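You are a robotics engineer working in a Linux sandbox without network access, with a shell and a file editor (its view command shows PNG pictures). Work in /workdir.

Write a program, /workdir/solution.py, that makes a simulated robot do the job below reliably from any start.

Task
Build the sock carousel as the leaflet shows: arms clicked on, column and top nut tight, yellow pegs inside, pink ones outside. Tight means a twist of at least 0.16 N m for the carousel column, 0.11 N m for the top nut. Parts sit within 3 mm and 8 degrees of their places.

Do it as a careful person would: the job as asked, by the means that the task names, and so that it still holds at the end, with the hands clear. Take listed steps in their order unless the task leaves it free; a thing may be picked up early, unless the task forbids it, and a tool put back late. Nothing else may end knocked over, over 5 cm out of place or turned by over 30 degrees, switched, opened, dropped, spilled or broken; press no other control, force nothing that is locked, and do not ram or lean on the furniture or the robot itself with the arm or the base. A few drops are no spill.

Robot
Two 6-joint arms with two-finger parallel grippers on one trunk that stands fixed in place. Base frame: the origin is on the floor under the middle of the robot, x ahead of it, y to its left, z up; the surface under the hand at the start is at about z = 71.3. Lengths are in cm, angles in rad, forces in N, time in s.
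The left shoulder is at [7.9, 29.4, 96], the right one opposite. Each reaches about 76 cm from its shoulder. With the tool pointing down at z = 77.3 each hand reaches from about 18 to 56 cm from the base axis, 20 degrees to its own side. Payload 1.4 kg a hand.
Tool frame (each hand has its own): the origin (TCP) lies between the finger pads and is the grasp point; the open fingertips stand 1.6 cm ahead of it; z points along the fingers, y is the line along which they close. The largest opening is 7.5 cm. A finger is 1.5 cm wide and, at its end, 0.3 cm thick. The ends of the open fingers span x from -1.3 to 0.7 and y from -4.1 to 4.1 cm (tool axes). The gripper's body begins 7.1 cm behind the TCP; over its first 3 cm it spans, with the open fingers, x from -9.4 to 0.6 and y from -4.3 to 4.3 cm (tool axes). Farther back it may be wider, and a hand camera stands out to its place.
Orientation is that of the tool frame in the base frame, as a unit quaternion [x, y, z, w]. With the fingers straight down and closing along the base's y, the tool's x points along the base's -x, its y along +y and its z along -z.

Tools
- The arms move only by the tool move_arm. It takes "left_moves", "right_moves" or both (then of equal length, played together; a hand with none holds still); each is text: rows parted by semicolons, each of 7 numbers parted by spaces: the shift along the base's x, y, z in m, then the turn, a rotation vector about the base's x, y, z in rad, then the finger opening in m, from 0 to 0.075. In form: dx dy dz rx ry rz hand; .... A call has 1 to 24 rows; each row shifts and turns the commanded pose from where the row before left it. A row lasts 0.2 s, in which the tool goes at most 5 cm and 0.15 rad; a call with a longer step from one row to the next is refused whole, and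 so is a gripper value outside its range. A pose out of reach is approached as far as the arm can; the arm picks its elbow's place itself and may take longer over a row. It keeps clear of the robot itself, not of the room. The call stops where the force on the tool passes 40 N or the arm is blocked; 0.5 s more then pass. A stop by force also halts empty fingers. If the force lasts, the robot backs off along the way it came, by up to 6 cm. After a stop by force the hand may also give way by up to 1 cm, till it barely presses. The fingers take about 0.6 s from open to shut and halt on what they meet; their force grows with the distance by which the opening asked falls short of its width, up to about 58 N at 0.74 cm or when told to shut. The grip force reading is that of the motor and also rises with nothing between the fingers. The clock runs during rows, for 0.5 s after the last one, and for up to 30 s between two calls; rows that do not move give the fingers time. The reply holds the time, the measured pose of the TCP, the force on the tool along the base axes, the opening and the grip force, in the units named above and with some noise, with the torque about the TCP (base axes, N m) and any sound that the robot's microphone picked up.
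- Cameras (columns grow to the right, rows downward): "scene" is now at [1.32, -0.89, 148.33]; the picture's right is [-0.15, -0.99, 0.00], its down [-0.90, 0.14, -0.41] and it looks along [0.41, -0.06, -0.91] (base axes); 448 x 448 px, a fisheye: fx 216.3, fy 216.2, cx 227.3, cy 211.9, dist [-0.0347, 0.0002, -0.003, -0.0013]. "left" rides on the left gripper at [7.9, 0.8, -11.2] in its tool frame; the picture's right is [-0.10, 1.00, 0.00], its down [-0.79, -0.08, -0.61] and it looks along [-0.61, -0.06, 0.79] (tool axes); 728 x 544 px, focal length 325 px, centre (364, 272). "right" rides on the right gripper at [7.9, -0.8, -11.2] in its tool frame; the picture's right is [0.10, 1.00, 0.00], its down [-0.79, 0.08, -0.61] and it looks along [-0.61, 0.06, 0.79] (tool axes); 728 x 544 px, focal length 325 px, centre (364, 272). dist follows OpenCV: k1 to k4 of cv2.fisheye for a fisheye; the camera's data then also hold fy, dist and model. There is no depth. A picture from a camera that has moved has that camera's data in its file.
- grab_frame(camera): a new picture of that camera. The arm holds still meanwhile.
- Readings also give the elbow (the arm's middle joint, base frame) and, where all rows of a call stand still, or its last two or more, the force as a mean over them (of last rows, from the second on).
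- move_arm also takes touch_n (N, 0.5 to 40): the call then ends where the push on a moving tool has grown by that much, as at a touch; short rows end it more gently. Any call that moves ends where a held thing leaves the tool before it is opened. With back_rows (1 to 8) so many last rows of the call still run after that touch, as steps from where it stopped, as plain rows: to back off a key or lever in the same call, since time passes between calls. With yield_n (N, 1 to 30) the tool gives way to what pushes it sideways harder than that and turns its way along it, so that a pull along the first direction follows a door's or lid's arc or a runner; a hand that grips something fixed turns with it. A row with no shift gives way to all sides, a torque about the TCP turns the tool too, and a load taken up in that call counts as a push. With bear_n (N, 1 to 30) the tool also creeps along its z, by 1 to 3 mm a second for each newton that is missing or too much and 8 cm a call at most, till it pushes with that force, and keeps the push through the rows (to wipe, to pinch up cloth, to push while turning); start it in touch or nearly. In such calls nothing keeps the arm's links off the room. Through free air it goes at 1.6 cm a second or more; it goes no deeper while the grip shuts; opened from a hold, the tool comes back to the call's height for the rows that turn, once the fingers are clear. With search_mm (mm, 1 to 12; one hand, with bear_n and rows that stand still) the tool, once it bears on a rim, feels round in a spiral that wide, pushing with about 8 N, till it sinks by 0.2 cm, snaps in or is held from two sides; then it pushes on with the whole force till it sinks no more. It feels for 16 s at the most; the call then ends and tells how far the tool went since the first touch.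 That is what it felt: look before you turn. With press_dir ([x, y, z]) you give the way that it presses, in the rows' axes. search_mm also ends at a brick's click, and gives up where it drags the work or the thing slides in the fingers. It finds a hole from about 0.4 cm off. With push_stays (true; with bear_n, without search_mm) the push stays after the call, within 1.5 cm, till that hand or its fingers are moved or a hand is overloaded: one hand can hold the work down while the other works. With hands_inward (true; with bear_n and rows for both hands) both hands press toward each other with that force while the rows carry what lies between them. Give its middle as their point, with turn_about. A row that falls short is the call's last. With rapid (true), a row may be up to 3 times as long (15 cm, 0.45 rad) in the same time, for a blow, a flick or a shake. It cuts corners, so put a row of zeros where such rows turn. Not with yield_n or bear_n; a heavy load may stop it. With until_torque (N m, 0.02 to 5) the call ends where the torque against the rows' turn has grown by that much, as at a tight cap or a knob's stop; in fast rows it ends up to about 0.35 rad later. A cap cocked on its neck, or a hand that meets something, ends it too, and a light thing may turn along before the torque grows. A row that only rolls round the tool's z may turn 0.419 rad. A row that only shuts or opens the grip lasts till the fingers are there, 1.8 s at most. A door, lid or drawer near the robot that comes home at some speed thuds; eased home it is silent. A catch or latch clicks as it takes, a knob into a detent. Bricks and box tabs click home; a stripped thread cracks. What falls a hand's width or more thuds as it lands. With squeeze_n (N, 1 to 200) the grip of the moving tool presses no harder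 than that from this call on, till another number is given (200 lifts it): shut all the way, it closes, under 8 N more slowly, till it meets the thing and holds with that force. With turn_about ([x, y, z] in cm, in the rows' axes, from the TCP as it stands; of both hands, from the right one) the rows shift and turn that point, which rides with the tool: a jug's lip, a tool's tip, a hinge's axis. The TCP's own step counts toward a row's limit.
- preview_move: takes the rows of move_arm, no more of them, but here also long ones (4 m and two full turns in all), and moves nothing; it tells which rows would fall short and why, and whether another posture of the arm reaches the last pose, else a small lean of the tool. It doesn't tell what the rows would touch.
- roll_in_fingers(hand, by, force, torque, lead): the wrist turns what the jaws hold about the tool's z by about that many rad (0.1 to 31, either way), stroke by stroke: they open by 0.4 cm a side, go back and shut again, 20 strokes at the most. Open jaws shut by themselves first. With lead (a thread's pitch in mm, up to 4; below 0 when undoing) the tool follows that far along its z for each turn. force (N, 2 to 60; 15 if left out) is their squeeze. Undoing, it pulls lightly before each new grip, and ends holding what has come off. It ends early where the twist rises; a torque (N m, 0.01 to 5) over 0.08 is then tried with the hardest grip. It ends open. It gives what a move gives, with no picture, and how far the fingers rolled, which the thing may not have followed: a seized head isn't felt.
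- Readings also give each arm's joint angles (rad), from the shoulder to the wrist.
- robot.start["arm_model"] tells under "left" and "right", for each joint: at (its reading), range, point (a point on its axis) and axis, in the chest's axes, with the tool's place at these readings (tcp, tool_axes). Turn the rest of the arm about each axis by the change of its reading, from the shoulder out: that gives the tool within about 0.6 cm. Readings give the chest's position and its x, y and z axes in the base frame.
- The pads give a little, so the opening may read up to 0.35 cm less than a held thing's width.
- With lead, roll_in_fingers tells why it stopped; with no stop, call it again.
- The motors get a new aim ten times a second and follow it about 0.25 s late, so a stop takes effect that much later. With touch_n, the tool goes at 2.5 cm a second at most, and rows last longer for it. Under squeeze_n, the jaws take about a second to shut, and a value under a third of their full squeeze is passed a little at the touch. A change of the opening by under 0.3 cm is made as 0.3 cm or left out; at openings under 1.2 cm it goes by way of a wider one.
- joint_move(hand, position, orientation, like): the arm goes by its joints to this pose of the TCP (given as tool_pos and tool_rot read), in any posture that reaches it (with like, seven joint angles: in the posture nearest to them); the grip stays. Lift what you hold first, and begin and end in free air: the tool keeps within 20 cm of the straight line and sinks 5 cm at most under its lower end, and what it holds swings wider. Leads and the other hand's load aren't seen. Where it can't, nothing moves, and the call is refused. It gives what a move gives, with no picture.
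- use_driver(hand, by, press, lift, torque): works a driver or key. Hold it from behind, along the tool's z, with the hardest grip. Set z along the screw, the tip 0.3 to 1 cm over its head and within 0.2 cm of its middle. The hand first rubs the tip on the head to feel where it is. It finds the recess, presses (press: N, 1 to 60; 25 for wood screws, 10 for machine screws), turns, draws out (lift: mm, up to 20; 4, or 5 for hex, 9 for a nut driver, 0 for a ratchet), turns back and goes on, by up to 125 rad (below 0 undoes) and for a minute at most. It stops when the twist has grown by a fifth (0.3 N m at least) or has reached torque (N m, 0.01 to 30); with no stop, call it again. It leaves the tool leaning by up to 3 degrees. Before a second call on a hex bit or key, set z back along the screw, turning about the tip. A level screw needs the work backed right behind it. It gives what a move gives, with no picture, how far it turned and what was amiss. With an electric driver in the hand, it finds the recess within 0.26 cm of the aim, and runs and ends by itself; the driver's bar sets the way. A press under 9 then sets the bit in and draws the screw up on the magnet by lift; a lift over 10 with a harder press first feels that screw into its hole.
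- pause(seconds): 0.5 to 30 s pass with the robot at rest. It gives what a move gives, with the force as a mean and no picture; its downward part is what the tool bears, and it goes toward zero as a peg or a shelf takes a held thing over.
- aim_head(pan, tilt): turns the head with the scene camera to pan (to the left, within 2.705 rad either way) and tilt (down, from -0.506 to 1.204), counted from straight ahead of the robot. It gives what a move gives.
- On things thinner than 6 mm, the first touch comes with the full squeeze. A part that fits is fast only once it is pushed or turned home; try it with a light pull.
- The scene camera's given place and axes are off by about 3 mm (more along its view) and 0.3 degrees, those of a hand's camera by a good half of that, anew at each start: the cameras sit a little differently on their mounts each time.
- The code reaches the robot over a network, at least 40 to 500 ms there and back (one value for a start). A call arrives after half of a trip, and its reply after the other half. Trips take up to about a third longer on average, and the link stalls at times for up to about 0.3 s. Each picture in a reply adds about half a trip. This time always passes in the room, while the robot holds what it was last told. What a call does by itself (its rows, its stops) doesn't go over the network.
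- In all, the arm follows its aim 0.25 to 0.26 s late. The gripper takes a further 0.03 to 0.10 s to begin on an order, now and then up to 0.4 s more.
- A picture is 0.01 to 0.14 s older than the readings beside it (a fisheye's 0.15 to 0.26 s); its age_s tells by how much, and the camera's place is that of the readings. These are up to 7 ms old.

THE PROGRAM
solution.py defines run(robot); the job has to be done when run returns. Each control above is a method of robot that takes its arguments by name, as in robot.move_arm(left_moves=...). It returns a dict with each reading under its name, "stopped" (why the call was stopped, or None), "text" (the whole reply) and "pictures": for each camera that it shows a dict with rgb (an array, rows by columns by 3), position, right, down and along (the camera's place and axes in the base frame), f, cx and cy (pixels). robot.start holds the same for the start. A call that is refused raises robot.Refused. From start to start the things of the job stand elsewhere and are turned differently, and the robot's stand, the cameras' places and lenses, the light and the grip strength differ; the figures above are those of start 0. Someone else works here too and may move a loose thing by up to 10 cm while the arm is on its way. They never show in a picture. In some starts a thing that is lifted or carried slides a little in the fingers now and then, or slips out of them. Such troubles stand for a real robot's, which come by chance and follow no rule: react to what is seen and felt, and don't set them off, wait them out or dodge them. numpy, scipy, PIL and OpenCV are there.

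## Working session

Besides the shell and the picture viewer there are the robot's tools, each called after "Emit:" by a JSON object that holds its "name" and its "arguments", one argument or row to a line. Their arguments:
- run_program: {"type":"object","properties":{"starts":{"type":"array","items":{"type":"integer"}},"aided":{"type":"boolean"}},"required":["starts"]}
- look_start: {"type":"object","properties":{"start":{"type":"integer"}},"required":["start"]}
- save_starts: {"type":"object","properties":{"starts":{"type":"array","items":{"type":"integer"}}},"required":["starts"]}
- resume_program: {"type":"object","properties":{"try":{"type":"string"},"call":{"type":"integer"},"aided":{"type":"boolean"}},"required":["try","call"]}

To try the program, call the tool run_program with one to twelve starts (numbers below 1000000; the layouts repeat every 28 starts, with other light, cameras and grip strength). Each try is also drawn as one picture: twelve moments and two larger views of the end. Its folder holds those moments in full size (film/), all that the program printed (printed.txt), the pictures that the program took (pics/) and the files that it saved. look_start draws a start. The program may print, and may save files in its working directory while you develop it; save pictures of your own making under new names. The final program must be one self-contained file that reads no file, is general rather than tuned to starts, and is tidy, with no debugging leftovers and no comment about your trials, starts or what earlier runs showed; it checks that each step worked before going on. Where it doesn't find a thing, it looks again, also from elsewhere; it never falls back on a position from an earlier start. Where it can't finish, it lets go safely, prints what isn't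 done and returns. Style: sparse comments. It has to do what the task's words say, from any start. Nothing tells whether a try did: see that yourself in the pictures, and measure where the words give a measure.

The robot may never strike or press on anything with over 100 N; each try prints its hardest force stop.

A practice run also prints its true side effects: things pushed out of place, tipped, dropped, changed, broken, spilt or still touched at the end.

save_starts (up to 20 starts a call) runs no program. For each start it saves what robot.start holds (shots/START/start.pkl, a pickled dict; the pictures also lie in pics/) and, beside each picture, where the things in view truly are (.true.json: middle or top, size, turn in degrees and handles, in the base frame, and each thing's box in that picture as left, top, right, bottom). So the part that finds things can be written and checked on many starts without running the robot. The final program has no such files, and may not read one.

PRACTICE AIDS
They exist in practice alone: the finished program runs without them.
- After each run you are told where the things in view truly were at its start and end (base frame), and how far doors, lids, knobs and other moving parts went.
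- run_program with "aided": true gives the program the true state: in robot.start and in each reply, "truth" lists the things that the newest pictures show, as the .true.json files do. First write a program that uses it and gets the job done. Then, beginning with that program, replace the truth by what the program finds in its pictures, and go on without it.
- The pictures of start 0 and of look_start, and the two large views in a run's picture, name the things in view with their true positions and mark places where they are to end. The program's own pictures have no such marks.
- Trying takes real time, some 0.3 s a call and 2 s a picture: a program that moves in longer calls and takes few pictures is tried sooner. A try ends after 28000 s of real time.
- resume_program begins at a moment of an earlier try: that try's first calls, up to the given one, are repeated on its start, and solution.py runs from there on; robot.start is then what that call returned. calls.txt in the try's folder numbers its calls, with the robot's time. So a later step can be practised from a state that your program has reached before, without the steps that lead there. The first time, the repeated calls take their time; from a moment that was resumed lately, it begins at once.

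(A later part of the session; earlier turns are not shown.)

```bash
cd /workdir; cat dev/src/g_job.py
```

```text
# ---------------------------------------------------------------- the job

def tool_pose(at, facing, tilt=0.0, roll=0.0):
    """Fingers down, leaning their tips by tilt toward the heading facing, and rolled about themselves."""
    return pose(at) @ about(Z, facing) @ about(Y, PI - tilt) @ about(Z, roll)


PARKED = np.array([-1.2, -0.15, 1.8, 1.49, 0, 0])


class Workplace:
    def __init__(self, robot):
        self.robot, self.random = robot, np.random.default_rng(1)
        self.hands = [Hand(robot, name) for name in ('left', 'right')]
        self.carousel, self.tight, self.doubt = None, set(), 0
        self.tumbled, self.upturned, self.unseen = False, None, []
        for hand in self.hands:
            hand.anchor()
            hand.swing(np.r_[hand.aim[0], PARKED[1:]], self.parking(hand))
        robot.aim_head(pan=-0.15, tilt=0.95)
        self.room = Room(self.overview())
        self.ground = Heights.ground(self.room, self.hands)
        self.map = Map(self.room, self.hands)

    def overview(self):
        plan = plan_view(self.robot.grab_frame(camera='scene')['pictures']['scene'])
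        plan.view = View(None, None, None, plan.camera)
        return plan

    def loose(self, kind):
        return kind.count - (self.carousel.count(kind) if self.carousel else 0)

    @staticmethod
    def parking(hand):
        return PARKED * [hand.side, 1, 1, 1, 1, 1]

    def heights(self, *without, spin=0.0):
        def bulk(part):
            unsteady = part.kind in PEGS.values() and part.upright and part.frame[2, 3] < TABLE + 0.3
            return BERTH if unsteady else part.kind.shape
        bodies = [(bulk(part), part.frame) for part in self.map.parts if part not in without]
        return Heights(self.ground, bodies + (self.carousel.bodies(spin) if self.carousel else []))

    @staticmethod
    def route(hand, goal, points, heights, margin):
        """Stops on a free way to goal: straight if it can be, else over higher or drawn-in postures."""
        def clear(a, b):
            path = hand.paced(a, b, 1.5)
            need = np.full(len(path), margin)
            need[:4], need[-4:] = min(margin, ends.get(id(a), margin)), min(margin, ends.get(id(b), margin))
            return (heights.arm_clearance(hand, path, points) >= np.maximum(need, MARGINS[0])).all()

        def above(joints):
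            lifted = [hand.joints_for(shifted(hand.tool(joints), rise * Z)) for rise in (4, 9, 15)]
            raised = [joints - [0, bend, 0, 0, 0, 0] for bend in (0.15, 0.35)]
            drawn = [np.r_[joints[0], lift, 1.55, 1.3, 0, joints[5]] for lift in (0.1, -0.3)]
            stops = lifted + raised + drawn
            return [joints] + [stop for stop in stops if hand.leeway(stop) > 0.02 and clear(joints, stop)]
        start = hand.joints.copy()
        ends = {id(joints): float(heights.arm_clearance(hand, joints[None], points)[0]) for joints in (start, goal)}
        if clear(start, goal):
            return [goal]
        pairs = [(a, b) for b in above(goal) for a in above(start)]
        for a, b in sorted(pairs, key=lambda ab: length(ab[0] - start) + length(ab[0] - ab[1]) + length(ab[1] - goal)):
            if clear(a, b):
                return [stop for stop in (a, b) if stop is not start and stop is not goal] + [goal]
        return None

    @staticmethod
    def draw_clear(hand, points, heights):
        """Takes an arm that has no room, or a load from under the carousel's arms, out into the open."""
        steps = np.arange(1, 13)[:, None]
        ways = np.vstack([outward(yaws(16, 2 * PI)), 0 * Z])[:, None] * steps + np.minimum(steps, 2) * Z
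        joints = hand.joints_for(shifted(hand.here, ways))
        costs = 1 + heights.crowding(arm_points(hand.links(np.nan_to_num(joints)), points))
        costs = np.where(hand.leeway(joints) > -0.02, costs, np.inf).cumsum(1)
        costs[heights.arm_clearance(hand, joints, points) < 0.6] = np.inf
        way, step = np.unravel_index(costs.argmin(), costs.shape)
        if np.isfinite(costs[way, step]):
            hand.follow(joints[way, :step + 1])

    def park(self, hands):
        for hand in hands:
            if np.abs(hand.aim - self.parking(hand)).max() > 0.15:
                self.go(hand, self.parking(hand))
            hand.anchored = False

    def travel(self, hand, goal, opening=None):
        self.park([other for other in self.hands if other is not hand])
        self.go(hand, goal, opening)

    def go(self, hand, goal, opening=None):
        if not hand.anchored:
            hand.anchor()
        hand.leads, heights, points = hand.usual_leads, self.heights(), hand.points()
        if opening is not None:
            points = hand_points(min(opening, WIDE))
            swept = np.vstack([hand_points(width) for width in np.linspace(hand.width, min(opening, WIDE), 6)])
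            for _ in range(3):
                if heights.clearance(carry(hand.here, swept)) < 0.6:
                    hand.lift(2.5)
        if not heights.arm_clearance(hand, hand.joints[None], points)[0]:
            self.draw_clear(hand, points, heights)
        if hand.leeway(goal) < -0.02:
            raise Trouble('the %s arm does not reach so far' % hand.name)
        routes = (self.route(hand, goal, points, heights, margin) for margin in (2.0, 1.0, 0.6))
        stops = next(filter(None, routes), None)
        if not stops:
            raise NoWay('no free way for the %s arm' % hand.name)
        if not hand.swing(*stops, opening=opening):
            raise Trouble('the %s arm was stopped: %s' % (hand.name, hand.reply['stopped']))

    def take_in(self, picture, slack):
        scene = picture.covered(self.carousel.pieces() if self.carousel else [], 0.2)
        blocks = detect(scene, self.room, slack, [BLOCK])
        known = [block for block in blocks if block.score > 0.7] or self.map.sure(BLOCK) * (slack < 1)
        behind = scene.covered([(BLOCK.shape, block.frame) for block in known], 0)
        kinds = [kind for kind in KINDS[:-1] if self.loose(kind)]
        strays = [kind for kind in kinds if slack < 1
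                  and sum(part.merit > 0.75 and not part.perched for part in self.map.of(kind)) < self.loose(kind)]
        self.map.absorb(scene, detect(behind, self.room, slack, kinds, strays, self.tumbled) + blocks, slack)
        self.map.adjust()
        self.map.prune(self.loose)
        return scene

    def scan(self, hand):
        known = sum(view.arm is hand and len(view.notes) > 1 for view in self.map.views)
        return self.take_in(hand.look(), 1.0 if known < 2 else 0.6 if known < 5 else 0.25)

    def look_from(self, hand, joints):
        try:
            self.travel(hand, joints)
        except NoWay:
            return
        self.scan(hand)

    def viewpoints(self, hand, spots, weights, size):
        """Free postures that look toward these spots, and which of the spots each one shows."""
        rng = self.random
        aims = rng.choice(spots, size, p=weights / weights.sum()) + rng.normal(size=(size, 3)) * [4, 4, 0]
        tools = (tool_pose(aims, heading(aims - hand.shoulder[:3, 3]), rng.uniform(-0.15, 0.95, size))
                 @ about(X, rng.normal(0, 0.25, size)) @ about(Z, rng.uniform(-1.7, 1.7, size))
                 @ pose(np.outer(rng.uniform(11, 20, size), -Z)))
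        joints = hand.joints_for(tools)
        joints = joints[(hand.leeway(joints) > 0.06) & (tools[:, 2, 3] > TABLE + 10)]
        joints = joints[self.heights().arm_clearance(hand, joints + [0, 0.06, 0, 0, 0, 0], hand_points(WIDE)) >= 2]
        local = carry(inverse(hand.camera(joints, 0.0, hand.errors)), spots)
        across, down = (local[..., k] / np.maximum(local[..., 2], 0.1) for k in (0, 1))
        return joints, (np.abs(across) < 0.9) & (down > -0.7) & (down < -0.05) & (local[..., 2] < 33)

    def survey(self, hand, count):
        """Looks at the table from varied postures, chosen to show many parts and to tell the arm's errors apart."""
        looks = np.array([part.looks for part in self.map.parts], float)
        joints, shows = self.viewpoints(hand, np.array([part.middle for part in self.map.parts]), 1 + 0 * looks, 1500)
        trials = hand.errors + np.vstack([np.zeros(len(ERROR_SPREAD)), np.diag(ERROR_SPREAD) * 1e-3])
        cameras = hand.camera(joints[:, None], 0.0, trials)
        slopes = gap(cameras[:, 1:], cameras[:, :1]) * 1e3 * [1, 1, 1, 25, 25, 25] / 0.15
        slopes *= (np.minimum(shows.sum(1), 4)[:, None, None] / 4) ** 2
        known, chosen = np.eye(len(ERROR_SPREAD)), []
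        for _ in range(count):
            gain = np.linalg.slogdet(np.eye(6) + np.swapaxes(slopes, 1, 2) @ np.linalg.inv(known) @ slopes)[1]
            best = np.argmax(gain + shows @ (1.5 / (1 + looks) ** 2))
            known, looks = known + slopes[best] @ slopes[best].T, looks + shows[best]
            chosen.append(best)
        for step in range(count):
            best = min(chosen, key=lambda k: -shows[k].sum() if step < 2 else length(joints[k] - hand.aim))
            chosen.remove(best)
            self.look_from(hand, joints[best])

    def search(self, kind, count, looks):
        """Looks round the table until so many parts of this kind are known, first where the head sees their colour."""
        if len(self.map.sure(kind)) >= count:
            return True
        self.park(self.hands)
        plan = self.take_in(self.overview(), 0.3)
        plan = plan.covered([(other.shape, part.frame) for other in KINDS for part in self.map.sure(other)], 0.7)
        spots = box_points((10, -85, TABLE + 1), (85, 45, TABLE + 1), 2.5)
        spots = spots[self.room.holds(spots, 0.5)]
        colour = plan.masks[kind.colour] & plan.free & ~plan.draw(LEAFLET, self.room.leaflet)
        weights = 0.004 + cv2.blur(np.float32(colour), (17, 17))[plan.index(spots)]
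        for hand in self.hands:
            weights += 0.03 * np.exp(-(length((spots - hand.last_held)[:, :2]) / 12) ** 2)
        for part in self.map.of(kind):
            if part not in self.map.sure(kind):
                weights += 0.3 * np.exp(-(length((spots - part.middle)[:, :2]) / 3) ** 2)
        for _ in range(looks):
            options = [(hand, *view) for hand in self.hands
                       for view in zip(*self.viewpoints(hand, spots, weights, 300))]
            hand, joints, shows = max(options, key=lambda option: option[2] @ weights)
            self.look_from(hand, joints)
            weights[shows] *= 0.35
            trace('search', kind.name, len(self.map.sure(kind)), count)
            if len(self.map.sure(kind)) >= count:
                return True
        return False

    @staticmethod
    def access(hand, frames, grips, heights, picking, rise=4.0):
        """For each grip, the cost of the best of these part poses (inf if none can be served), and that pose."""
        tools = (frames[:, None] @ grips.frames).reshape(-1, 4, 4)
        ways = -6 * tools[:, :3, 2] if picking else np.tile(rise * Z, (len(tools), 1))
        joints = hand.joints_for(shifted(tools[:, None], ways[:, None] * np.array([[0], [0.25], [0.6], [1]])))
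        leeway = hand.leeway(joints).min(1).reshape(len(frames), -1)
        joints = joints.reshape(*leeway.shape, 4, 6)
        guess = 0.04 / np.maximum(leeway, 1e-3) + 0.1 * (joints[..., 0, 4:] ** 2).sum(-1)
        guess += 0.1 / (joints[..., 2].min(-1) - 0.3) ** 2
        for failure in hand.failures:
            guess += 6 * np.exp(-(length(joints[..., 0, :] - failure) / 0.3) ** 2)
        guess[leeway < 0.015] = np.inf
        if picking or not grips.widths.any():
            guess += 2.5 * (heights.clearance(carry(tools, SIGHT_LINES)) == 0).reshape(guess.shape)
        costs = np.full(len(grips.widths), np.inf)
        chosen = np.zeros(len(costs), int)
        for k, opening in enumerate(grips.openings(1.8 if picking else 1.1)):
            points = hand_points(opening, pad_points(grips.widths[k]))
            order = np.argsort(guess[:, k])[:np.isfinite(guess[:, k]).sum()]
            order = order[heights.clearance(carry(tools.reshape(*leeway.shape, 4, 4)[order, k], points)) > 0]
            for batch in np.array_split(order, len(order) // 6 + 1):
                if len(batch) and guess[batch[0], k] + 0.15 < costs[k]:
                    room = heights.arm_clearance(hand, joints[batch, k], points).min(1)
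                    total = np.where(room > 0, guess[batch, k] + 0.3 / (room + 0.05), np.inf)
                    if total.min() < costs[k]:
                        costs[k], chosen[k] = total.min(), batch[total.argmin()]
        return costs, frames[chosen]

    def free_spots(self, heights, radius):
        """Places on the table with room round them, those in easy reach of both arms first."""
        room = cv2.distanceTransform(np.uint8(heights.top <= TABLE), cv2.DIST_L2, 5)[::5, ::5] * heights.STEP
        spots = np.c_[np.argwhere(room > -1) * 5 * heights.STEP + heights.CORNER, np.full(room.size, TABLE)]
        reach = np.array([length((spots - hand.shoulder[:3, 3])[:, :2]) for hand in self.hands])
        score = np.minimum(room.ravel(), radius + 4) - 0.2 * np.abs(reach.min(0) - 36) - 0.1 * reach.max(0)
        score -= 0.5 * np.maximum(0, 28 - spots[:, 0])
        score[(room.ravel() < radius + 0.5) | (reach.min(0) > 56) | ~self.room.holds(spots, radius + 1.5)] = -np.inf
        chosen = []
        while np.isfinite(score.max()) and len(chosen) < 14:
            chosen.append(spots[score.argmax()])
            score[length(spots - chosen[-1]) < 5] = -np.inf
        return chosen

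    def stages(self, kind, source, heights):
        """Poses in which a part from source can be set down on the way: standing, or lying as it does."""
        here = point(source, kind.shape.middle)
        rests = [rest for rest, _, _ in kind.rests if rest[2, 2] > 0.9 or abs(rest[2, :3] @ source[2, :3]) > 0.7]
        spots = self.free_spots(heights, 2.5) + [here] * bool(self.room.holds(here, 3))
        shape = cloud(kind.shape, 0.8)
        for spot in spots:
            for rest in rests:
                upright = rest[2, 2] > 0.9
                turns = yaws(1 if upright and kind in (COLUMN, HUB, NUT) else 12, 2 * PI)
                for yaw in turns[:6 if upright and kind.fold == 2 else 12]:
                    frame = lying_at(kind, rest, yaw, spot)
                    points = carry(frame, shape)
                    if heights.clearance(points + 0.2 * Z) >= 1 and self.room.holds(points, 1.5).all():
                        yield frame

    def pick_costs(self, hand, part, grips, heights):
        """Like access; a peg or a lying column may also be gripped askew, since the pads turn it true."""
        sources = variants(part.kind, part.frame)
        levels = np.round(point(grips.frames, 0.9 * Z)[:, 2]) * (not part.upright)
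        costs, chosen = self.access(hand, sources, grips, heights, True)
        fees = (1.3, 3.5, 7, 9)[:4 if grips is PEG_CARRIES else 2]
        fees = fees if part.kind in PEGS.values() else (5, 7) * (part.kind is COLUMN and not part.upright)
        for (turn, fee), level in product(zip((0.3, 0.5, 0.65, 0.8), fees), set(levels[grips.widths < 5])):
            if (costs + grips.costs).min() > fee + 1:
                rows, pivot = np.flatnonzero((levels == level) & (grips.widths < 5)), point(part.frame, level * Z)
                frames = np.vstack([pose(pivot, side * turn * Z) @ pose(-pivot) @ sources for side in (-1, 1)])
                askew, turned = self.access(hand, frames, grips[rows], heights, True)
                better = askew + fee < costs[rows]
                costs[rows[better]], chosen[rows[better]] = askew[better] + fee, turned[better]
        return costs, chosen

    def direct(self, part, ends, heights):
        """The moves that take a part straight to one of the ends, which are moves without a source."""
        for hand in self.hands:
            own = [end for end in ends if end.hand is hand]
            if own:
                grips = joined(end.grip for end in own)
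                for end, cost, source in zip(own, *self.pick_costs(hand, part, grips, heights)):
                    if np.isfinite(cost):
                        yield replace(end, cost=end.cost + cost, part=part, source=source)

    def holds_on(self, part, heights):
        """For each hand, the best grips that it can take on a part where it lies, with their costs and sources."""
        grips = (PEG_CARRIES if part.kind in PEGS.values() and part.upright
                 else EDGE_GRIPS if part.kind.on_edge(part.frame) else CARRIES[part.kind])
        for hand in self.hands:
            costs, sources = self.pick_costs(hand, part, grips, heights)
            order = np.argsort(costs + grips.costs)[:min(10, np.isfinite(costs).sum())]
            if len(order):
                yield hand, grips[order], (costs + grips.costs)[order], sources[order]

    def grip_cost(self, part, heights):
        return min((costs[0] for _, _, costs, _ in self.holds_on(part, heights)), default=FAR)

    def detours(self, part, onward):
        """Moves that set a part down elsewhere; onward gives the cost of going on from a pose."""
        kind, heights = part.kind, self.heights(part)
        holds = list(self.holds_on(part, heights))
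        stages = list(self.stages(kind, part.frame, heights)) if holds else []
        moves, fee = [], DETOUR - 0.3 + 3 * (kind in PEGS.values())
        for index in self.random.permutation(len(stages))[:150]:
            options = []
            for hand, grips, costs, sources in holds:
                down, targets = self.access(hand, variants(kind, stages[index]), grips, heights, False)
                k = np.argmin(costs + 2 * down)
                options.append(Move(fee + costs[k] + 2 * down[k], part, hand, grips[[k]], sources[k], targets[k]))
            move = min(options, key=lambda option: option.cost)
            if np.isfinite(move.cost):
                moves.append(replace(move, cost=move.cost + onward(move.target)))
            if sum(move.cost < FAR for move in moves) >= 10:
                break
        return moves

    def remoteness(self, place):
        return abs(min(length((place - hand.shoulder[:3, 3])[:2]) for hand in self.hands) - 42)

    def drags(self, part, heights):
        """Moves that slide a part over the table with the shut fingertips; a peg is laid down by that."""
        if part.kind not in HANDLES or part.perched:
            return
        body, points = carry(part.frame, cloud(part.kind.shape, 0.8)) + 0.2 * Z, hand_points(0)
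        ways = outward(yaws(16, 2 * PI) + heading(part.frame[:3, 0]))[:, None] * np.arange(1, 13)[:, None]
        swept = body + ways[:, :, None]
        free = (heights.clearance(swept) >= np.minimum(0.1 * np.arange(1, 13), 0.6)) & self.room.holds(swept, 0).all(-1)
        for hand, handle in product(self.hands, HANDLES[part.kind]):
            grips, spots = handle.grips, carry(part.frame, handle.spots)
            on_top = spots[:, 2] > part.middle[2] + 0.2 * (not part.upright)
            for spot in spots[on_top & (handle.upright == part.upright)]:
                inward = (part.middle - spot) * (X + Y)
                behind, beside = ways[:, 0] @ unit(inward), length(np.cross(ways[:, 0], inward))
                rows = np.flatnonzero(free[:, 2] & ((behind > 0) & (beside < 1) | (not handle.hooks)))
                if not len(rows) or length((spot - hand.shoulder[:3, 3])[:2]) > 79:
                    continue
                costs, sources = self.access(hand, pose(spot) @ about(Z, yaws(24, 2 * PI)), grips, heights, False)
                for k in np.argsort(costs + grips.costs)[:min(2, np.isfinite(costs).sum())]:
                    joints = hand.joints_for(shifted(sources[k] @ grips.frames[k], ways[rows] - 0.4 * handle.hooks * Z))
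                    room = np.minimum.accumulate(heights.arm_clearance(hand, joints, points) * free[rows], 1)
                    for row, step in np.argwhere(room > 0):
                        if step + 1 in handle.spans:
                            cost = handle.cost + costs[k] + grips.costs[k] + 0.3 / (room[row, step] + 0.05)
                            cost += (1 - handle.share) * (3 - behind[rows[row]] + self.random.random())
                            target = shifted(sources[k], ways[rows[row], step])
                            yield Move(cost, part, hand, grips[[k]], sources[k], target, handle=handle)

    def shifts(self, part, onward):
        """The most promising drags, with the cost of going on; toward the edge of reach only as a last resort."""
        best = {}
        for move in sorted(self.drags(part, self.heights(part)), key=lambda option: -option.cost):
            best[tuple(np.round(move.way, 1))] = move
        moves = sorted(best.values(), key=lambda move: move.cost + 0.3 * self.remoteness(part.middle + move.way))
        for move in moves[:24]:
            cost = move.cost + onward(shifted(part.frame, move.way))
            recedes = self.remoteness(part.middle + move.way) > max(self.remoteness(part.middle), 18)
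            if cost < FAR or not recedes:
                yield replace(move, cost=cost + FAR * recedes)

    def outlook(self, part):
        """A function that tells how hard the part is to grip in a pose, once all is gone but the finished carousel."""
        blocks = [(BLOCK.shape, block.frame) for block in self.map.of(BLOCK)]
        heights = Heights(self.ground, [(ENVELOPE, self.carousel.frame)] + blocks)
        return lambda frame: self.grip_cost(replace(part, frame=frame), heights)

    def clearings(self, part):
        """Moves that take a neighbour out of the way of a part that no hand can get at."""
        def effort(*gone):
            heights = self.heights(part, *gone)
            gains = ((move, self.remoteness(part.middle) - self.remoteness(part.middle + move.way))
                     for move in self.drags(part, heights))
            return min([costs[0] for _, _, costs, _ in self.holds_on(part, heights)]
                       or [FAR + move.cost - gain for move, gain in gains if gain > 1] or [np.inf])
        blockers = [other for other in self.map.parts if other is not part and other.kind in GRIPS
                    and length(other.middle - part.middle) < 24]
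        least = effort(*blockers)
        trace('clearings', least, effort())
        if effort() <= least + 3:
            return []
        for other in sorted(blockers, key=lambda other: -length(other.middle - part.middle)):
            if effort(*(rest for rest in blockers if rest is not other)) <= least + 3:
                blockers.remove(other)
        moves = []
        for other in blockers:
            outlook = self.outlook(other)
            moves += self.detours(other, lambda frame: outlook(frame) + max(0, 22 - length(frame[:3, 3] - part.middle)))
        return moves


DETOUR, SPIN, FAR = 2.0, 1.2, 30.0
BERTH = Shape().solid(*rounded_box((1.4, 1.1, 1.0), 0.6, PEG_TOP - 0.65))
ENVELOPE = Shape().solid(ring(11.3, 0), ring(11.3, 15))
```

```bash
cd /workdir; sed -n 1,420p dev/src/h_build.py
```

```text
# ---------------------------------------------------------------- the carousel

HUB_SEAT, NUT_SEAT = FOOT_TOP + COLLAR_TOP, FOOT_TOP + SPINDLE_TOP
ARM_SLOTS = about(Z, yaws(4, 2 * PI)) @ pose([PIN_RADIUS - PIN_HOLE, 0, HUB_TOP])
ARM_ROOT = box_points((PIN_HOLE - 0.6, -0.7, 0), (PIN_HOLE + 0.75, 0.7, 0), 0.25)
SAG, ELBOW_ROOM = 0.065, TRUNK[0] + 11.6


@dataclass
class Fitting:
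    """slots: where the parts of a kind belong, on the foot or on the hub. lip: the part's point that leads in.
    entry: its way from the first touch to the seat. weights: how much each miss counts. rest: where it is let go."""
    slots: np.ndarray
    lip: tuple
    entry: float
    weights: np.ndarray
    rest: float = 0.0

    @property
    def hover(self):
        return self.entry - self.rest + 1.8


def tolerating(*slack, on_pin=False):
    """A pin that is pushed sideways turns with the hub, so such a miss also counts as a turn."""
    weights = np.diag(1 / np.array(slack))
    weights[5, 1] = -on_pin * weights[5, 5] / PIN_RADIUS
    return weights


ROUND = tolerating(0.08, 0.08, 0.3, 0.04, 0.04, 1)
SQUARE = tolerating(0.07, 0.3, 0.15, 0.05, 0.05, 0.025, on_pin=True)
FITTINGS = {COLUMN: Fitting(pose([FOOT_TOP * Z]), (0, 0, 0), STUD_TOP - FOOT_TOP, ROUND, 0.4),
            HUB: Fitting(pose([HUB_SEAT * Z]), (0, 0, 0), COLUMN_TOP - COLLAR_TOP, ROUND),
            ARM: Fitting(ARM_SLOTS, (PIN_HOLE, 0, 0), PIN_TOP - HUB_TOP,
                         tolerating(0.055, 0.07, 0.3, 0.04, 0.04, 0.045, on_pin=True)),
            NUT: Fitting(pose([NUT_SEAT * Z]), (0, 0, 0), COLUMN_TOP - SPINDLE_TOP, ROUND, 0.6),
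            **{kind: Fitting(ARM_SLOTS @ pose([PEG_HOLES[colour], 0, ARM_TOP - PEG_NECK]), (0, 0, 0), PEG_NECK,
                             tolerating(0.15, 0.04, 0.3, 0.05, 0.06, 0.06)) for colour, kind in PEGS.items()}}
ON_HUB = (ARM, *PEGS.values())


def best_fit(fits):
    return max(fits, key=lambda result: result.met)


def find_arm(picture, guess, hole):
    """Fits an arm of the carousel that may lie a good way from guess."""
    def best(frames, count):
        return sorted(frames, key=lambda frame: -agreement(picture, ARM.shape, frame, 3))[:count]
    trials = best([guess @ pose([hole, 0.16 * across, 0], 0.04 * turn * Z) @ pose(-hole * X)
                   for across, turn in product(range(-5, 6), range(-3, 4))], 3)
    trials = [best(trial @ pose(np.outer(np.linspace(-1, 1, 13), X)), 1)[0] for trial in trials]
    prior = stiffness([0.15] * 3 + [0.025] * 3)
    return best_fit(fit([picture], ARM.shape, trial, prior, reaches=(4, 3, 2, 2)) for trial in trials + [guess])


class Carousel:
    """What has been built. filled lists kinds with their slots' numbers. The hub spins and rocks on its spindle, and
    each arm keeps the skew with which it has clicked on. The newest part stands proud until it is screwed down."""

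    def __init__(self, place):
        self.frame, self.filled, self.unchecked, self.missed = pose([*place[:2], TABLE]), [], [], set()
        self.spun, self.skews, self.lost = np.eye(4), np.zeros(4), False
        self.update()

    def update(self, proud=0.0):
        self.stem, self.rotor = Shape().add(FOOT.shape, UPRIGHT), Shape().add(DISC, UPRIGHT).add(PINS, UPRIGHT)
        self.proud = proud
        for kind, index in self.filled:
            if kind in (COLUMN, ARM, NUT):
                seat = shifted(self.seat(kind, index), proud * (kind is self.filled[-1][0]) * Z)
                (self.rotor if kind is ARM else self.stem).add(kind.shape, seat)

    def add(self, kind, index):
        self.filled.append((kind, index))
        self.unchecked.append((kind, index))
        self.update(FITTINGS[kind].rest)

    def remove(self, kind, index):
        self.filled.remove((kind, index))
        self.missed.add(kind)
        self.skews[index] *= kind is not ARM
        self.update()

    def count(self, kind):
        return (kind is FOOT) + sum(other is kind for other, _ in self.filled)

    def free(self, kind):
        return [index for index in range(kind.count) if (kind, index) not in self.filled]

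    @property
    def hub(self):
        return self.frame @ pose(HUB_SEAT * Z) @ self.spun

    def seat(self, kind, index):
        pin = ARM_SLOTS[index] @ pose(PIN_HOLE * X)
        return pin @ about(Z, self.skews[index] * (kind in ON_HUB)) @ inverse(pin) @ FITTINGS[kind].slots[index]

    def slot(self, kind, index):
        return (self.hub if kind in ON_HUB else self.frame) @ self.seat(kind, index)

    def pegs(self):
        return [(kind.shape, self.slot(kind, index)) for kind, index in self.filled if kind in PEGS.values()]

    def pieces(self):
        return [(FOOT.shape, self.frame)] + [(kind.shape, self.slot(kind, index)) for kind, index in self.filled]

    def turned(self, angle):
        return self.frame @ about(Z, angle) @ inverse(self.frame)

    def bodies(self, spin=0.0):
        spinning = [(self.rotor, self.hub)] * self.count(HUB) + self.pegs()
        return [(self.stem, self.frame)] + [(shape, self.turned(spin) @ frame) for shape, frame in spinning]

    def rockings(self):
        """The hub as it was, level, and sagging to its heavy side."""
        level = about(Z, heading(self.spun[:3, 0]))
        heavy = sum((ARM_SLOTS[index, :3, 0] for kind, index in self.filled if kind is ARM), np.zeros(3))
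        sagging = level @ pose(1.6 * SAG * Z, SAG * np.cross(Z, unit(heavy)))
        return [self.spun, level] + [sagging] * bool(length(heavy) > 0.5) if self.count(ARM) else [level]

    def fit_stem(self, picture, shape, frame):
        prior = stiffness([0.4, 0.4, 0.12, 0.006, 0.006, 0.01])
        others = [(other, frame @ inverse(self.frame) @ place) for other, place in self.bodies()[1:]]
        return fit([picture.covered(others, 0.15)], shape, frame, prior, reaches=(8, 6, 4, 3, 2, 2))

    def fit_rotor(self, picture, foot, turn, slack):
        seat, scene = foot @ pose(HUB_SEAT * Z), picture.covered([(self.stem, foot)], -0.02)
        turns = np.arange(-int(turn / 0.025), int(turn / 0.025) + 1) * 0.025
        trials = [(agreement(scene, self.rotor, seat @ about(Z, angle) @ rocking, 3) - 0.05 * min(abs(angle), 0.5),
                   seat @ about(Z, angle) @ rocking)
                  for rocking in self.rockings()[:3 if turn else 1] for angle in turns]
        scene = scene.covered([(shape, seat @ self.spun @ inverse(self.hub) @ frame) for shape, frame in self.pegs()]
                              * (turn < 0.3), 0.1)
        prior = stiffness([slack, slack, 0.1, *[0.03 if self.count(ARM) else 0.003] * 2, 0.04 if turn else 0.012])

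        def fit_from(frame):
            centre = shifted(frame, (seat - frame)[:3, 3])
            return fit([scene], self.rotor, frame, prior, centre, (8, 6) * (slack > 0.1) + (4, 3, 2, 2))
        best = best_fit(fit_from(frame) for _, frame in sorted(trials, key=lambda trial: -trial[0])[:4])
        # a quarter turn off, most edges still match, so the colour round each pin tells which ones bear arms
        roots = carry(best.frame @ ARM_SLOTS, ARM_ROOT).reshape(-1, 3)
        white, teal = (picture.masks[colour][picture.index(roots)] & scene.shows(roots) for colour in ('white', 'teal'))
        borne, arms = (1.0 * white - teal).reshape(4, -1).mean(1), [(ARM, index) in self.filled for index in range(4)]
        quarters = best.frame @ about(Z, yaws(4, 2 * PI))
        scores = [np.roll(arms, k) @ borne + 0.8 * (k == 0) - 0.05 * abs(gap(quarters[k], self.hub)[5])
                  for k in range(4)]
        return fit_from(quarters[np.argmax(scores)]) if np.argmax(scores) else best

    def locate(self, picture, turn=0.0):
        """Finds the foot, and the hub, which may have spun by turn; gives the foot's pose as this picture has it."""
        stem, least = self.fit_stem(picture, self.stem, self.frame), 0.5
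        if stem.met < least and stem.count > 40:
            shapes, least = [self.stem] + [FOOT.shape] * (not self.count(HUB)), 0.35
            guesses = [snap(picture, FOOT, self.frame, 3),
                       *hunt(picture.covered(self.bodies()[1:], 0.5), self.stem, self.frame, 1.5)]
            stem = best_fit([stem] + [self.fit_stem(picture, *pair) for pair in product(shapes, guesses)])
        found = stem.met >= least and stem.count > 15
        foot = stem.frame if found else self.frame
        LAST[:] = stem, None
        if self.count(HUB):
            feet = [foot] if found else [foot, *shifted(foot, ring(0.8, 0, 6))]
            rotor = best_fit(self.fit_rotor(picture, each, turn, 0.1 if found else 0.5) for each in feet)
            whole = self.count(ARM) == ARM.count
            if found and self.count(ARM) and rotor.met < (0.5 if whole else 0.65):
                other = self.fit_rotor(picture, foot, PI / 4 if whole else PI, 0.1)
                rotor = other if other.met > max(rotor.met + 0.15, 0.55) else rotor
            LAST[1] = rotor
            if not found and rotor.met > 0.6:
                foot, found = shifted(foot, (rotor.frame - self.hub)[:3, 3]), True
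            if found:
                self.spun = inverse(foot @ pose(HUB_SEAT * Z)) @ rotor.frame
        if not found and stem.count > 40:
            self.lost = True
            raise Trouble('the carousel is not where it was')
        self.frame = pose([*foot[:2, 3], TABLE])
        return foot

    def seen_slot(self, picture, foot, kind, index):
        """A slot's pose in a picture that has the foot there. A peg's is taken from its own arm."""
        drift = foot @ inverse(self.frame)
        if kind not in PEGS.values():
            return drift @ self.slot(kind, index)
        scene = picture.covered([(self.stem, foot)] + [(shape, drift @ frame) for shape, frame in self.pegs()], 0.1)
        arm = find_arm(scene, drift @ self.slot(ARM, index), PEG_HOLES[kind.colour])
        trace('   arm', arm.met, arm.count, gap(arm.frame, drift @ self.slot(ARM, index)))
        LAST[2:] = [arm]
        if arm.met < 0.4:
            raise Trouble('the arm for the %s is not to be made out' % kind.name)
        return arm.frame @ inverse(self.seat(ARM, index)) @ self.seat(kind, index)

    def sight(self, picture, kind, index, turn=0.0):
        return self.seen_slot(picture, self.locate(picture, turn), kind, index)

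    def inspect(self, picture, foot, kind, index):
        """How far above its seat a fitted part stands: inf if it is missing, nan if this picture cannot tell."""
        try:
            seat, lip = self.seen_slot(picture, foot, kind, index), FITTINGS[kind].lip
        except Trouble:
            return np.nan
        others = [(entry[0].shape, foot @ inverse(self.frame) @ self.slot(*entry))
                  for entry in self.filled if entry != (kind, index)]
        scene = picture.covered([(FOOT.shape, foot)] + others, -0.02).tinted(kind.colour)
        trials = shifted(seat, np.outer(np.arange(0, FITTINGS[kind].entry, 0.15), Z))
        start = max(trials, key=lambda frame: agreement(scene, kind.shape, frame, 3))
        result = fit([scene], kind.shape, start, stiffness([0.06, 0.06, 0.2, 0.02, 0.02, 0.02]), reaches=(4, 3, 2, 2))
        points = carry(result.frame, 0.8 * cloud(kind.shape, 0.4) + 0.2 * kind.shape.middle)
        shown = scene.shows(points)
        colour = picture.masks[kind.colour][picture.index(points[shown])].sum() / (shown.sum() + 1)
        height = point(result.frame - seat, lip)[2]
        trace('inspect', kind.name, index, height, 'met', result.met, result.count, 'colour', colour, shown.mean())
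        if shown.mean() < 0.2 or result.count < 20:
            return np.nan
        return height if result.met > 0.4 and colour > 0.3 else np.inf if colour < 0.3 else np.nan


LAST = []


# ---------------------------------------------------------------- building

def regard_load(hand, picture):
    """Finds how the part sits in the fingers; it can slide and swivel between the pads."""
    load, pads = hand.load, hand.here @ pose(0.7 * Z)
    shape, scene, last = load.kind.shape, picture.tinted(load.kind.colour), hand.here @ load.seat

    def fit_from(start, centre):
        arm = lever(pads[:3, 3] - centre[:3, 3])
        prior = arm.T @ stiffness([0.2, 0.06, 0.15, 0.02, 0.06, 0.02], pads[:3, :3]) @ arm
        return fit([scene], shape, start, prior, centre, (7, 5, 4, 3, 2, 2))

    def merit(option):
        depths = [picture.depth(point(frame, shape.middle)) for frame in (option.frame, last)]
        return agreement(scene, shape, option.frame, 3) - 0.1 * np.ptp(depths)
    result = fit_from(last, hand.here @ load.taken)
    good, gain = (0.88, 0.05) if load.kind is ARM else (0.7, 0.1)
    if result.met < good:
        slips = [pads @ pose([0.3 * x, 0, 0.3 * z], 0.1 * turn * Y) @ inverse(pads) @ last
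                 for x, z, turn in product(range(-3, 4), repeat=3)]
        slips.sort(key=lambda frame: -agreement(scene, shape, frame, 4))
        other = max((fit_from(slip, slip) for slip in slips[:5]), key=merit)
        trace('   slip', result.met, other.met, merit(result), merit(other), gap(inverse(hand.here) @ other.frame, load.seat))
        if merit(other) > merit(result) + gain:
            result, load.taken = other, inverse(hand.here) @ other.frame
    load.seat = inverse(hand.here) @ result.frame
    trace('   held', result.met, result.count, load.seat[:3, 3])
    return result.met


def skew_of(arm, slot):
    """How far an arm on its pin is turned from straight out, by where the hub's middle lies and by the hub's turn.
    The latter counts only as far as it agrees, since the fingers may hide the pins."""
    skew = point(inverse(arm) @ slot, (PIN_HOLE - PIN_RADIUS) * X)[1] / PIN_RADIUS
    return skew + np.clip(gap(arm, slot)[5] - skew, -0.04, 0.04) / 2


class Hunch:
    """Guesses at how far a slot truly lies from where it is seen. A picture tells least along its line of sight."""
    GRID = np.array(list(product(np.linspace(-3, 3, 25), *[np.linspace(-3, 3, 7)] * 2)))

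    def __init__(self, sight, weights):
        self.errors = self.GRID @ [0.2 * sight, 0.045 * X, 0.045 * Y] - 0.05 * sight
        self.odds, self.weights, self.heights = (1 + self.GRID ** 2 / 6).prod(1) ** -3.5, weights, []

    def chance(self, misses):
        return np.exp(-length(misses @ self.weights) ** 2 / 2)

    def best(self):
        fitness = 0.05 + np.exp(-(np.mean(self.heights or [0], 0) / 0.08) ** 2 / 2)
        shares = self.chance(self.errors[:, None] - self.errors) * self.odds * fitness
        return np.average(self.errors, 0, shares[shares.sum(1).argmax()])

    def landed(self, aimed, seen):
        """The load has come down on the rim; it was aimed, and is seen, this far from the rim's middle."""
        misses = seen - self.errors
        self.heights.append(misses[:, 2] + 0.1 * self.chance(misses / 2))
        self.odds *= (1 - 0.7 * self.chance(misses)) * (1 - 0.5 * self.chance(aimed - self.errors))


SWEEP = 1.8


@dataclass
class Thread:
    """knob: the height at which the part is turned. twist: the reading when it is tight, joint friction included."""
    knob: float
    strokes: int
    twist: float


THREADS = {COLUMN: Thread(7.5, 7, 0.42), NUT: Thread(2.2, 12, 0.36)}


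# poses from which an arm falls to where it lies: over its end, with its other face up, and off its edge
LEANING = np.array([about(Z, turn) @ pose(-side * ARM_END * X, -side * slope * Y)
                    @ pose([side * ARM_END, 0, ARM_TOP], PI * X)
                    for turn, side, slope in product((0, PI), (-1, 1), (1.1, 1.22))])
TIPPED = pose(1.3 * Z) @ about(X, yaws(4, 2 * PI) + PI / 4) @ pose(-ARM_TOP / 2 * Z)


def fallen(frame):
    flat = max(frame @ inverse(np.vstack([LEANING[:4], TIPPED])), key=lambda option: option[2, 2])
    return lying_at(ARM, UPRIGHT, heading(flat[:3, 0]), flat[:3, 3])


def cheapest(moves):
    return min((move.cost for move in moves), default=np.inf)


class Builder(Workplace):
    def confirm(self, picture, part, guess, planned, slack):
        """The motion that takes the part from planned to where this picture has it, near guess. A flat view does not
        tell how a standing peg is turned."""
        kind, corners = part.kind, carry(part.frame, part.kind.shape.corners)
        others = [(other.kind.shape, guess @ inverse(kind.like(part.frame, guess)) @ other.frame)
                  for other in self.map.parts if other is not part]
        others += [(CHEST, UPRIGHT), (LEAFLET, self.room.leaflet)] + self.carousel.pieces()
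        others = [(shape, frame) for shape, frame in others
                  if shape.hides(carry(inverse(frame), corners), point(inverse(frame), picture.eye)).any()]
        scene = picture.covered(others, 0.05)
        sighting = judge(scene, kind, guess, 0, 0.2)
        if sighting.fit.met < 0.65:
            nearby = judge(scene, kind, snap(scene, kind, guess, 1.5), 0, 0.2)
            sighting = max(sighting, nearby, key=lambda one: one.fit.met)
        seen, inside = coverage(scene, kind, sighting.fit.frame)[:2]
        frame = shifted(sighting.frame, point(sighting.fit.frame - sighting.frame, kind.shape.middle))
        if kind in PEGS.values() and part.upright and unit(picture.eye - part.middle)[2] < 0.4:
            frame = nudge(frame, gap(kind.like(guess, frame), frame) * [0, 0, 0, 1, 1, 1])
        trace('confirm', kind.name, sighting.fit.met, sighting.fit.count, inside, seen, gap(frame, planned), gap(frame, sighting.frame)[:3])
        if part not in self.map.parts or sighting.fit.met < 0.45 or sighting.fit.met + max(inside, 0.25) < 1.05:
            if part in self.map.parts and others and seen < 0.35 and part.looks > 2:
                return kind.like(guess, planned) @ inverse(planned)
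            part.merit *= 0.8 if inside > 0.2 else 0.5
        elif self.map.agrees(replace(part, frame=frame), planned, slack):
            return kind.like(frame, planned) @ inverse(planned)
        else:
            self.map.put(kind, shifted(sighting.frame, (part.rest - sighting.frame)[2, 3] * Z), 0.6, part)
        raise Trouble('the %s is not where it was' % kind.name)

    def approach(self, move, way, opening):
        """Comes to within way of a grip and looks at the part again; gives the motion that mends the plan."""
        hand, part, planned = move.hand, move.part, move.part.frame
        self.travel(hand, hand.joints_for(shifted(move.source @ move.grip.frames[0], way)), opening)
        picture = self.scan(hand)
        picture.camera, guess = hand.here @ hand.lens(), part.frame
        for seen, relative, _ in picture.view.notes:
            if seen is part:
                guess = shifted(guess, point(picture.camera @ relative - guess, part.kind.shape.middle))
        return self.confirm(picture, part, guess, planned, 1.3)

    def pick(self, move):
        hand, part, grip, width = move.hand, move.part, move.grip.frames[0], move.grip.widths[0]
        planned, tool = part.frame, move.source @ grip
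        motion = self.approach(move, -6 * tool[:3, 2], width + 1.9)
        hand.settle(motion @ tool @ pose(-2.4 * Z), 0.3, 3)
        tool = self.confirm(hand.look(), part, motion @ planned, motion @ planned, 0.5) @ motion @ tool
        # this posture is shunned from now on, unless the grip takes
        hand.failures.append(hand.joints_for(move.source @ grip))
        if not hand.slide(tool, 0.8):
            raise Trouble('something is in the way of the %s' % part.kind.name)
        hand.settle(tool, 0.3, 3)
        trace('pick miss', gap(tool, hand.here))
        if length(gap(tool, hand.here)[:3]) > 0.7:
            raise Trouble('the fingers do not get round the %s' % part.kind.name)
        hand.stay(1, 0, squeeze_n=200)
        self.map.parts.remove(part)
        if part.kind in PEGS.values() and part.upright and move.index is None:
            move = move.settled(hand.width)
        step = gap(inverse(hand.here) @ tool, UPRIGHT) * [1, 0, 1, 0, 1, 0]
        seat = pose(step[:3], step[3:]) @ inverse(move.grip.frames[0])
        hand.load = Load(part.kind, seat, seat, move.grip.widths[0], move)
        hand.check_load()
        hand.failures.pop()
        hand.lift(4)
        hand.check_load()

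    def drag(self, move):
        hand, part, handle = move.hand, move.part, move.handle
        tool = self.approach(move, 4 * Z, 0.0) @ move.source @ move.grip.frames[0]
        hand.settle(shifted(tool, 1.3 * Z), 0.25, 3)
        hand.failures.append(hand.joints)
        hand.slide(tool, 0.4, push=0.8 * handle.push)
        start, self.tumbled = hand.here, self.tumbled or part.kind is ARM
        trace('drag from', gap(start, tool), hand.force, near(hand.robot, part.kind.name, part.middle, 8))
        hand.slide(shifted(tool, move.way / handle.share), 0.6, push=handle.push)
        self.map.put(part.kind, shifted(part.frame, handle.share * (hand.here - start)[:3, 3] * (X + Y)), 0.55, part)
        trace('drag to', gap(hand.here, tool), hand.force, move.way)
        hand.lift(4, 0.8)
        self.scan(hand)
        trace('dragged', near(hand.robot, part.kind.name.split()[-1], part.middle, 12))
        if any(length(other.middle - part.middle) < 0.25 * length(move.way) for other in self.map.of(part.kind)):
            raise Trouble('the %s does not follow the fingertips' % part.kind.name)
        hand.failures.pop()

    def let_go(self, hand, way):
        hand.stay(2, hand.load.width + 1.2)
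        hand.load = None
        hand.slide(shifted(hand.here, 1.5 * unit(way)), 0.8)
        hand.slide(shifted(hand.here, way - 1.5 * unit(way)))

    def set_down(self, hand, target):
        """Puts the load on the table, as nearly at target as the way it sits in the fingers allows."""
        load = hand.load

        def best_tool():
            exact, planned = target @ inverse(load.seat), target @ load.move.grip.frames[0]
            tools = nudge(exact, np.outer(np.linspace(0, 1, 8), gap(planned, exact)))
            fits = hand.reaches(tools) & hand.reaches(shifted(tools, 3 * Z))
            chosen = tools[fits.argmax() if fits.any() else -1]
            return shifted(chosen, (carry(exact, load.points)[:, 2].min() - carry(chosen, load.points)[:, 2].min()) * Z)
        self.travel(hand, hand.joints_for(shifted(best_tool(), 3 * Z)))
        hand.check_load()
        self.tumbled |= regard_load(hand, hand.look()) < 0.6 and load.kind is ARM
        tool = best_tool()
        hand.settle(shifted(tool, 0.7 * Z), 0.15, 3)
        if carry(tool, load.points)[:, 2].min() < TABLE + 1.5:
            hand.land(tool)
```

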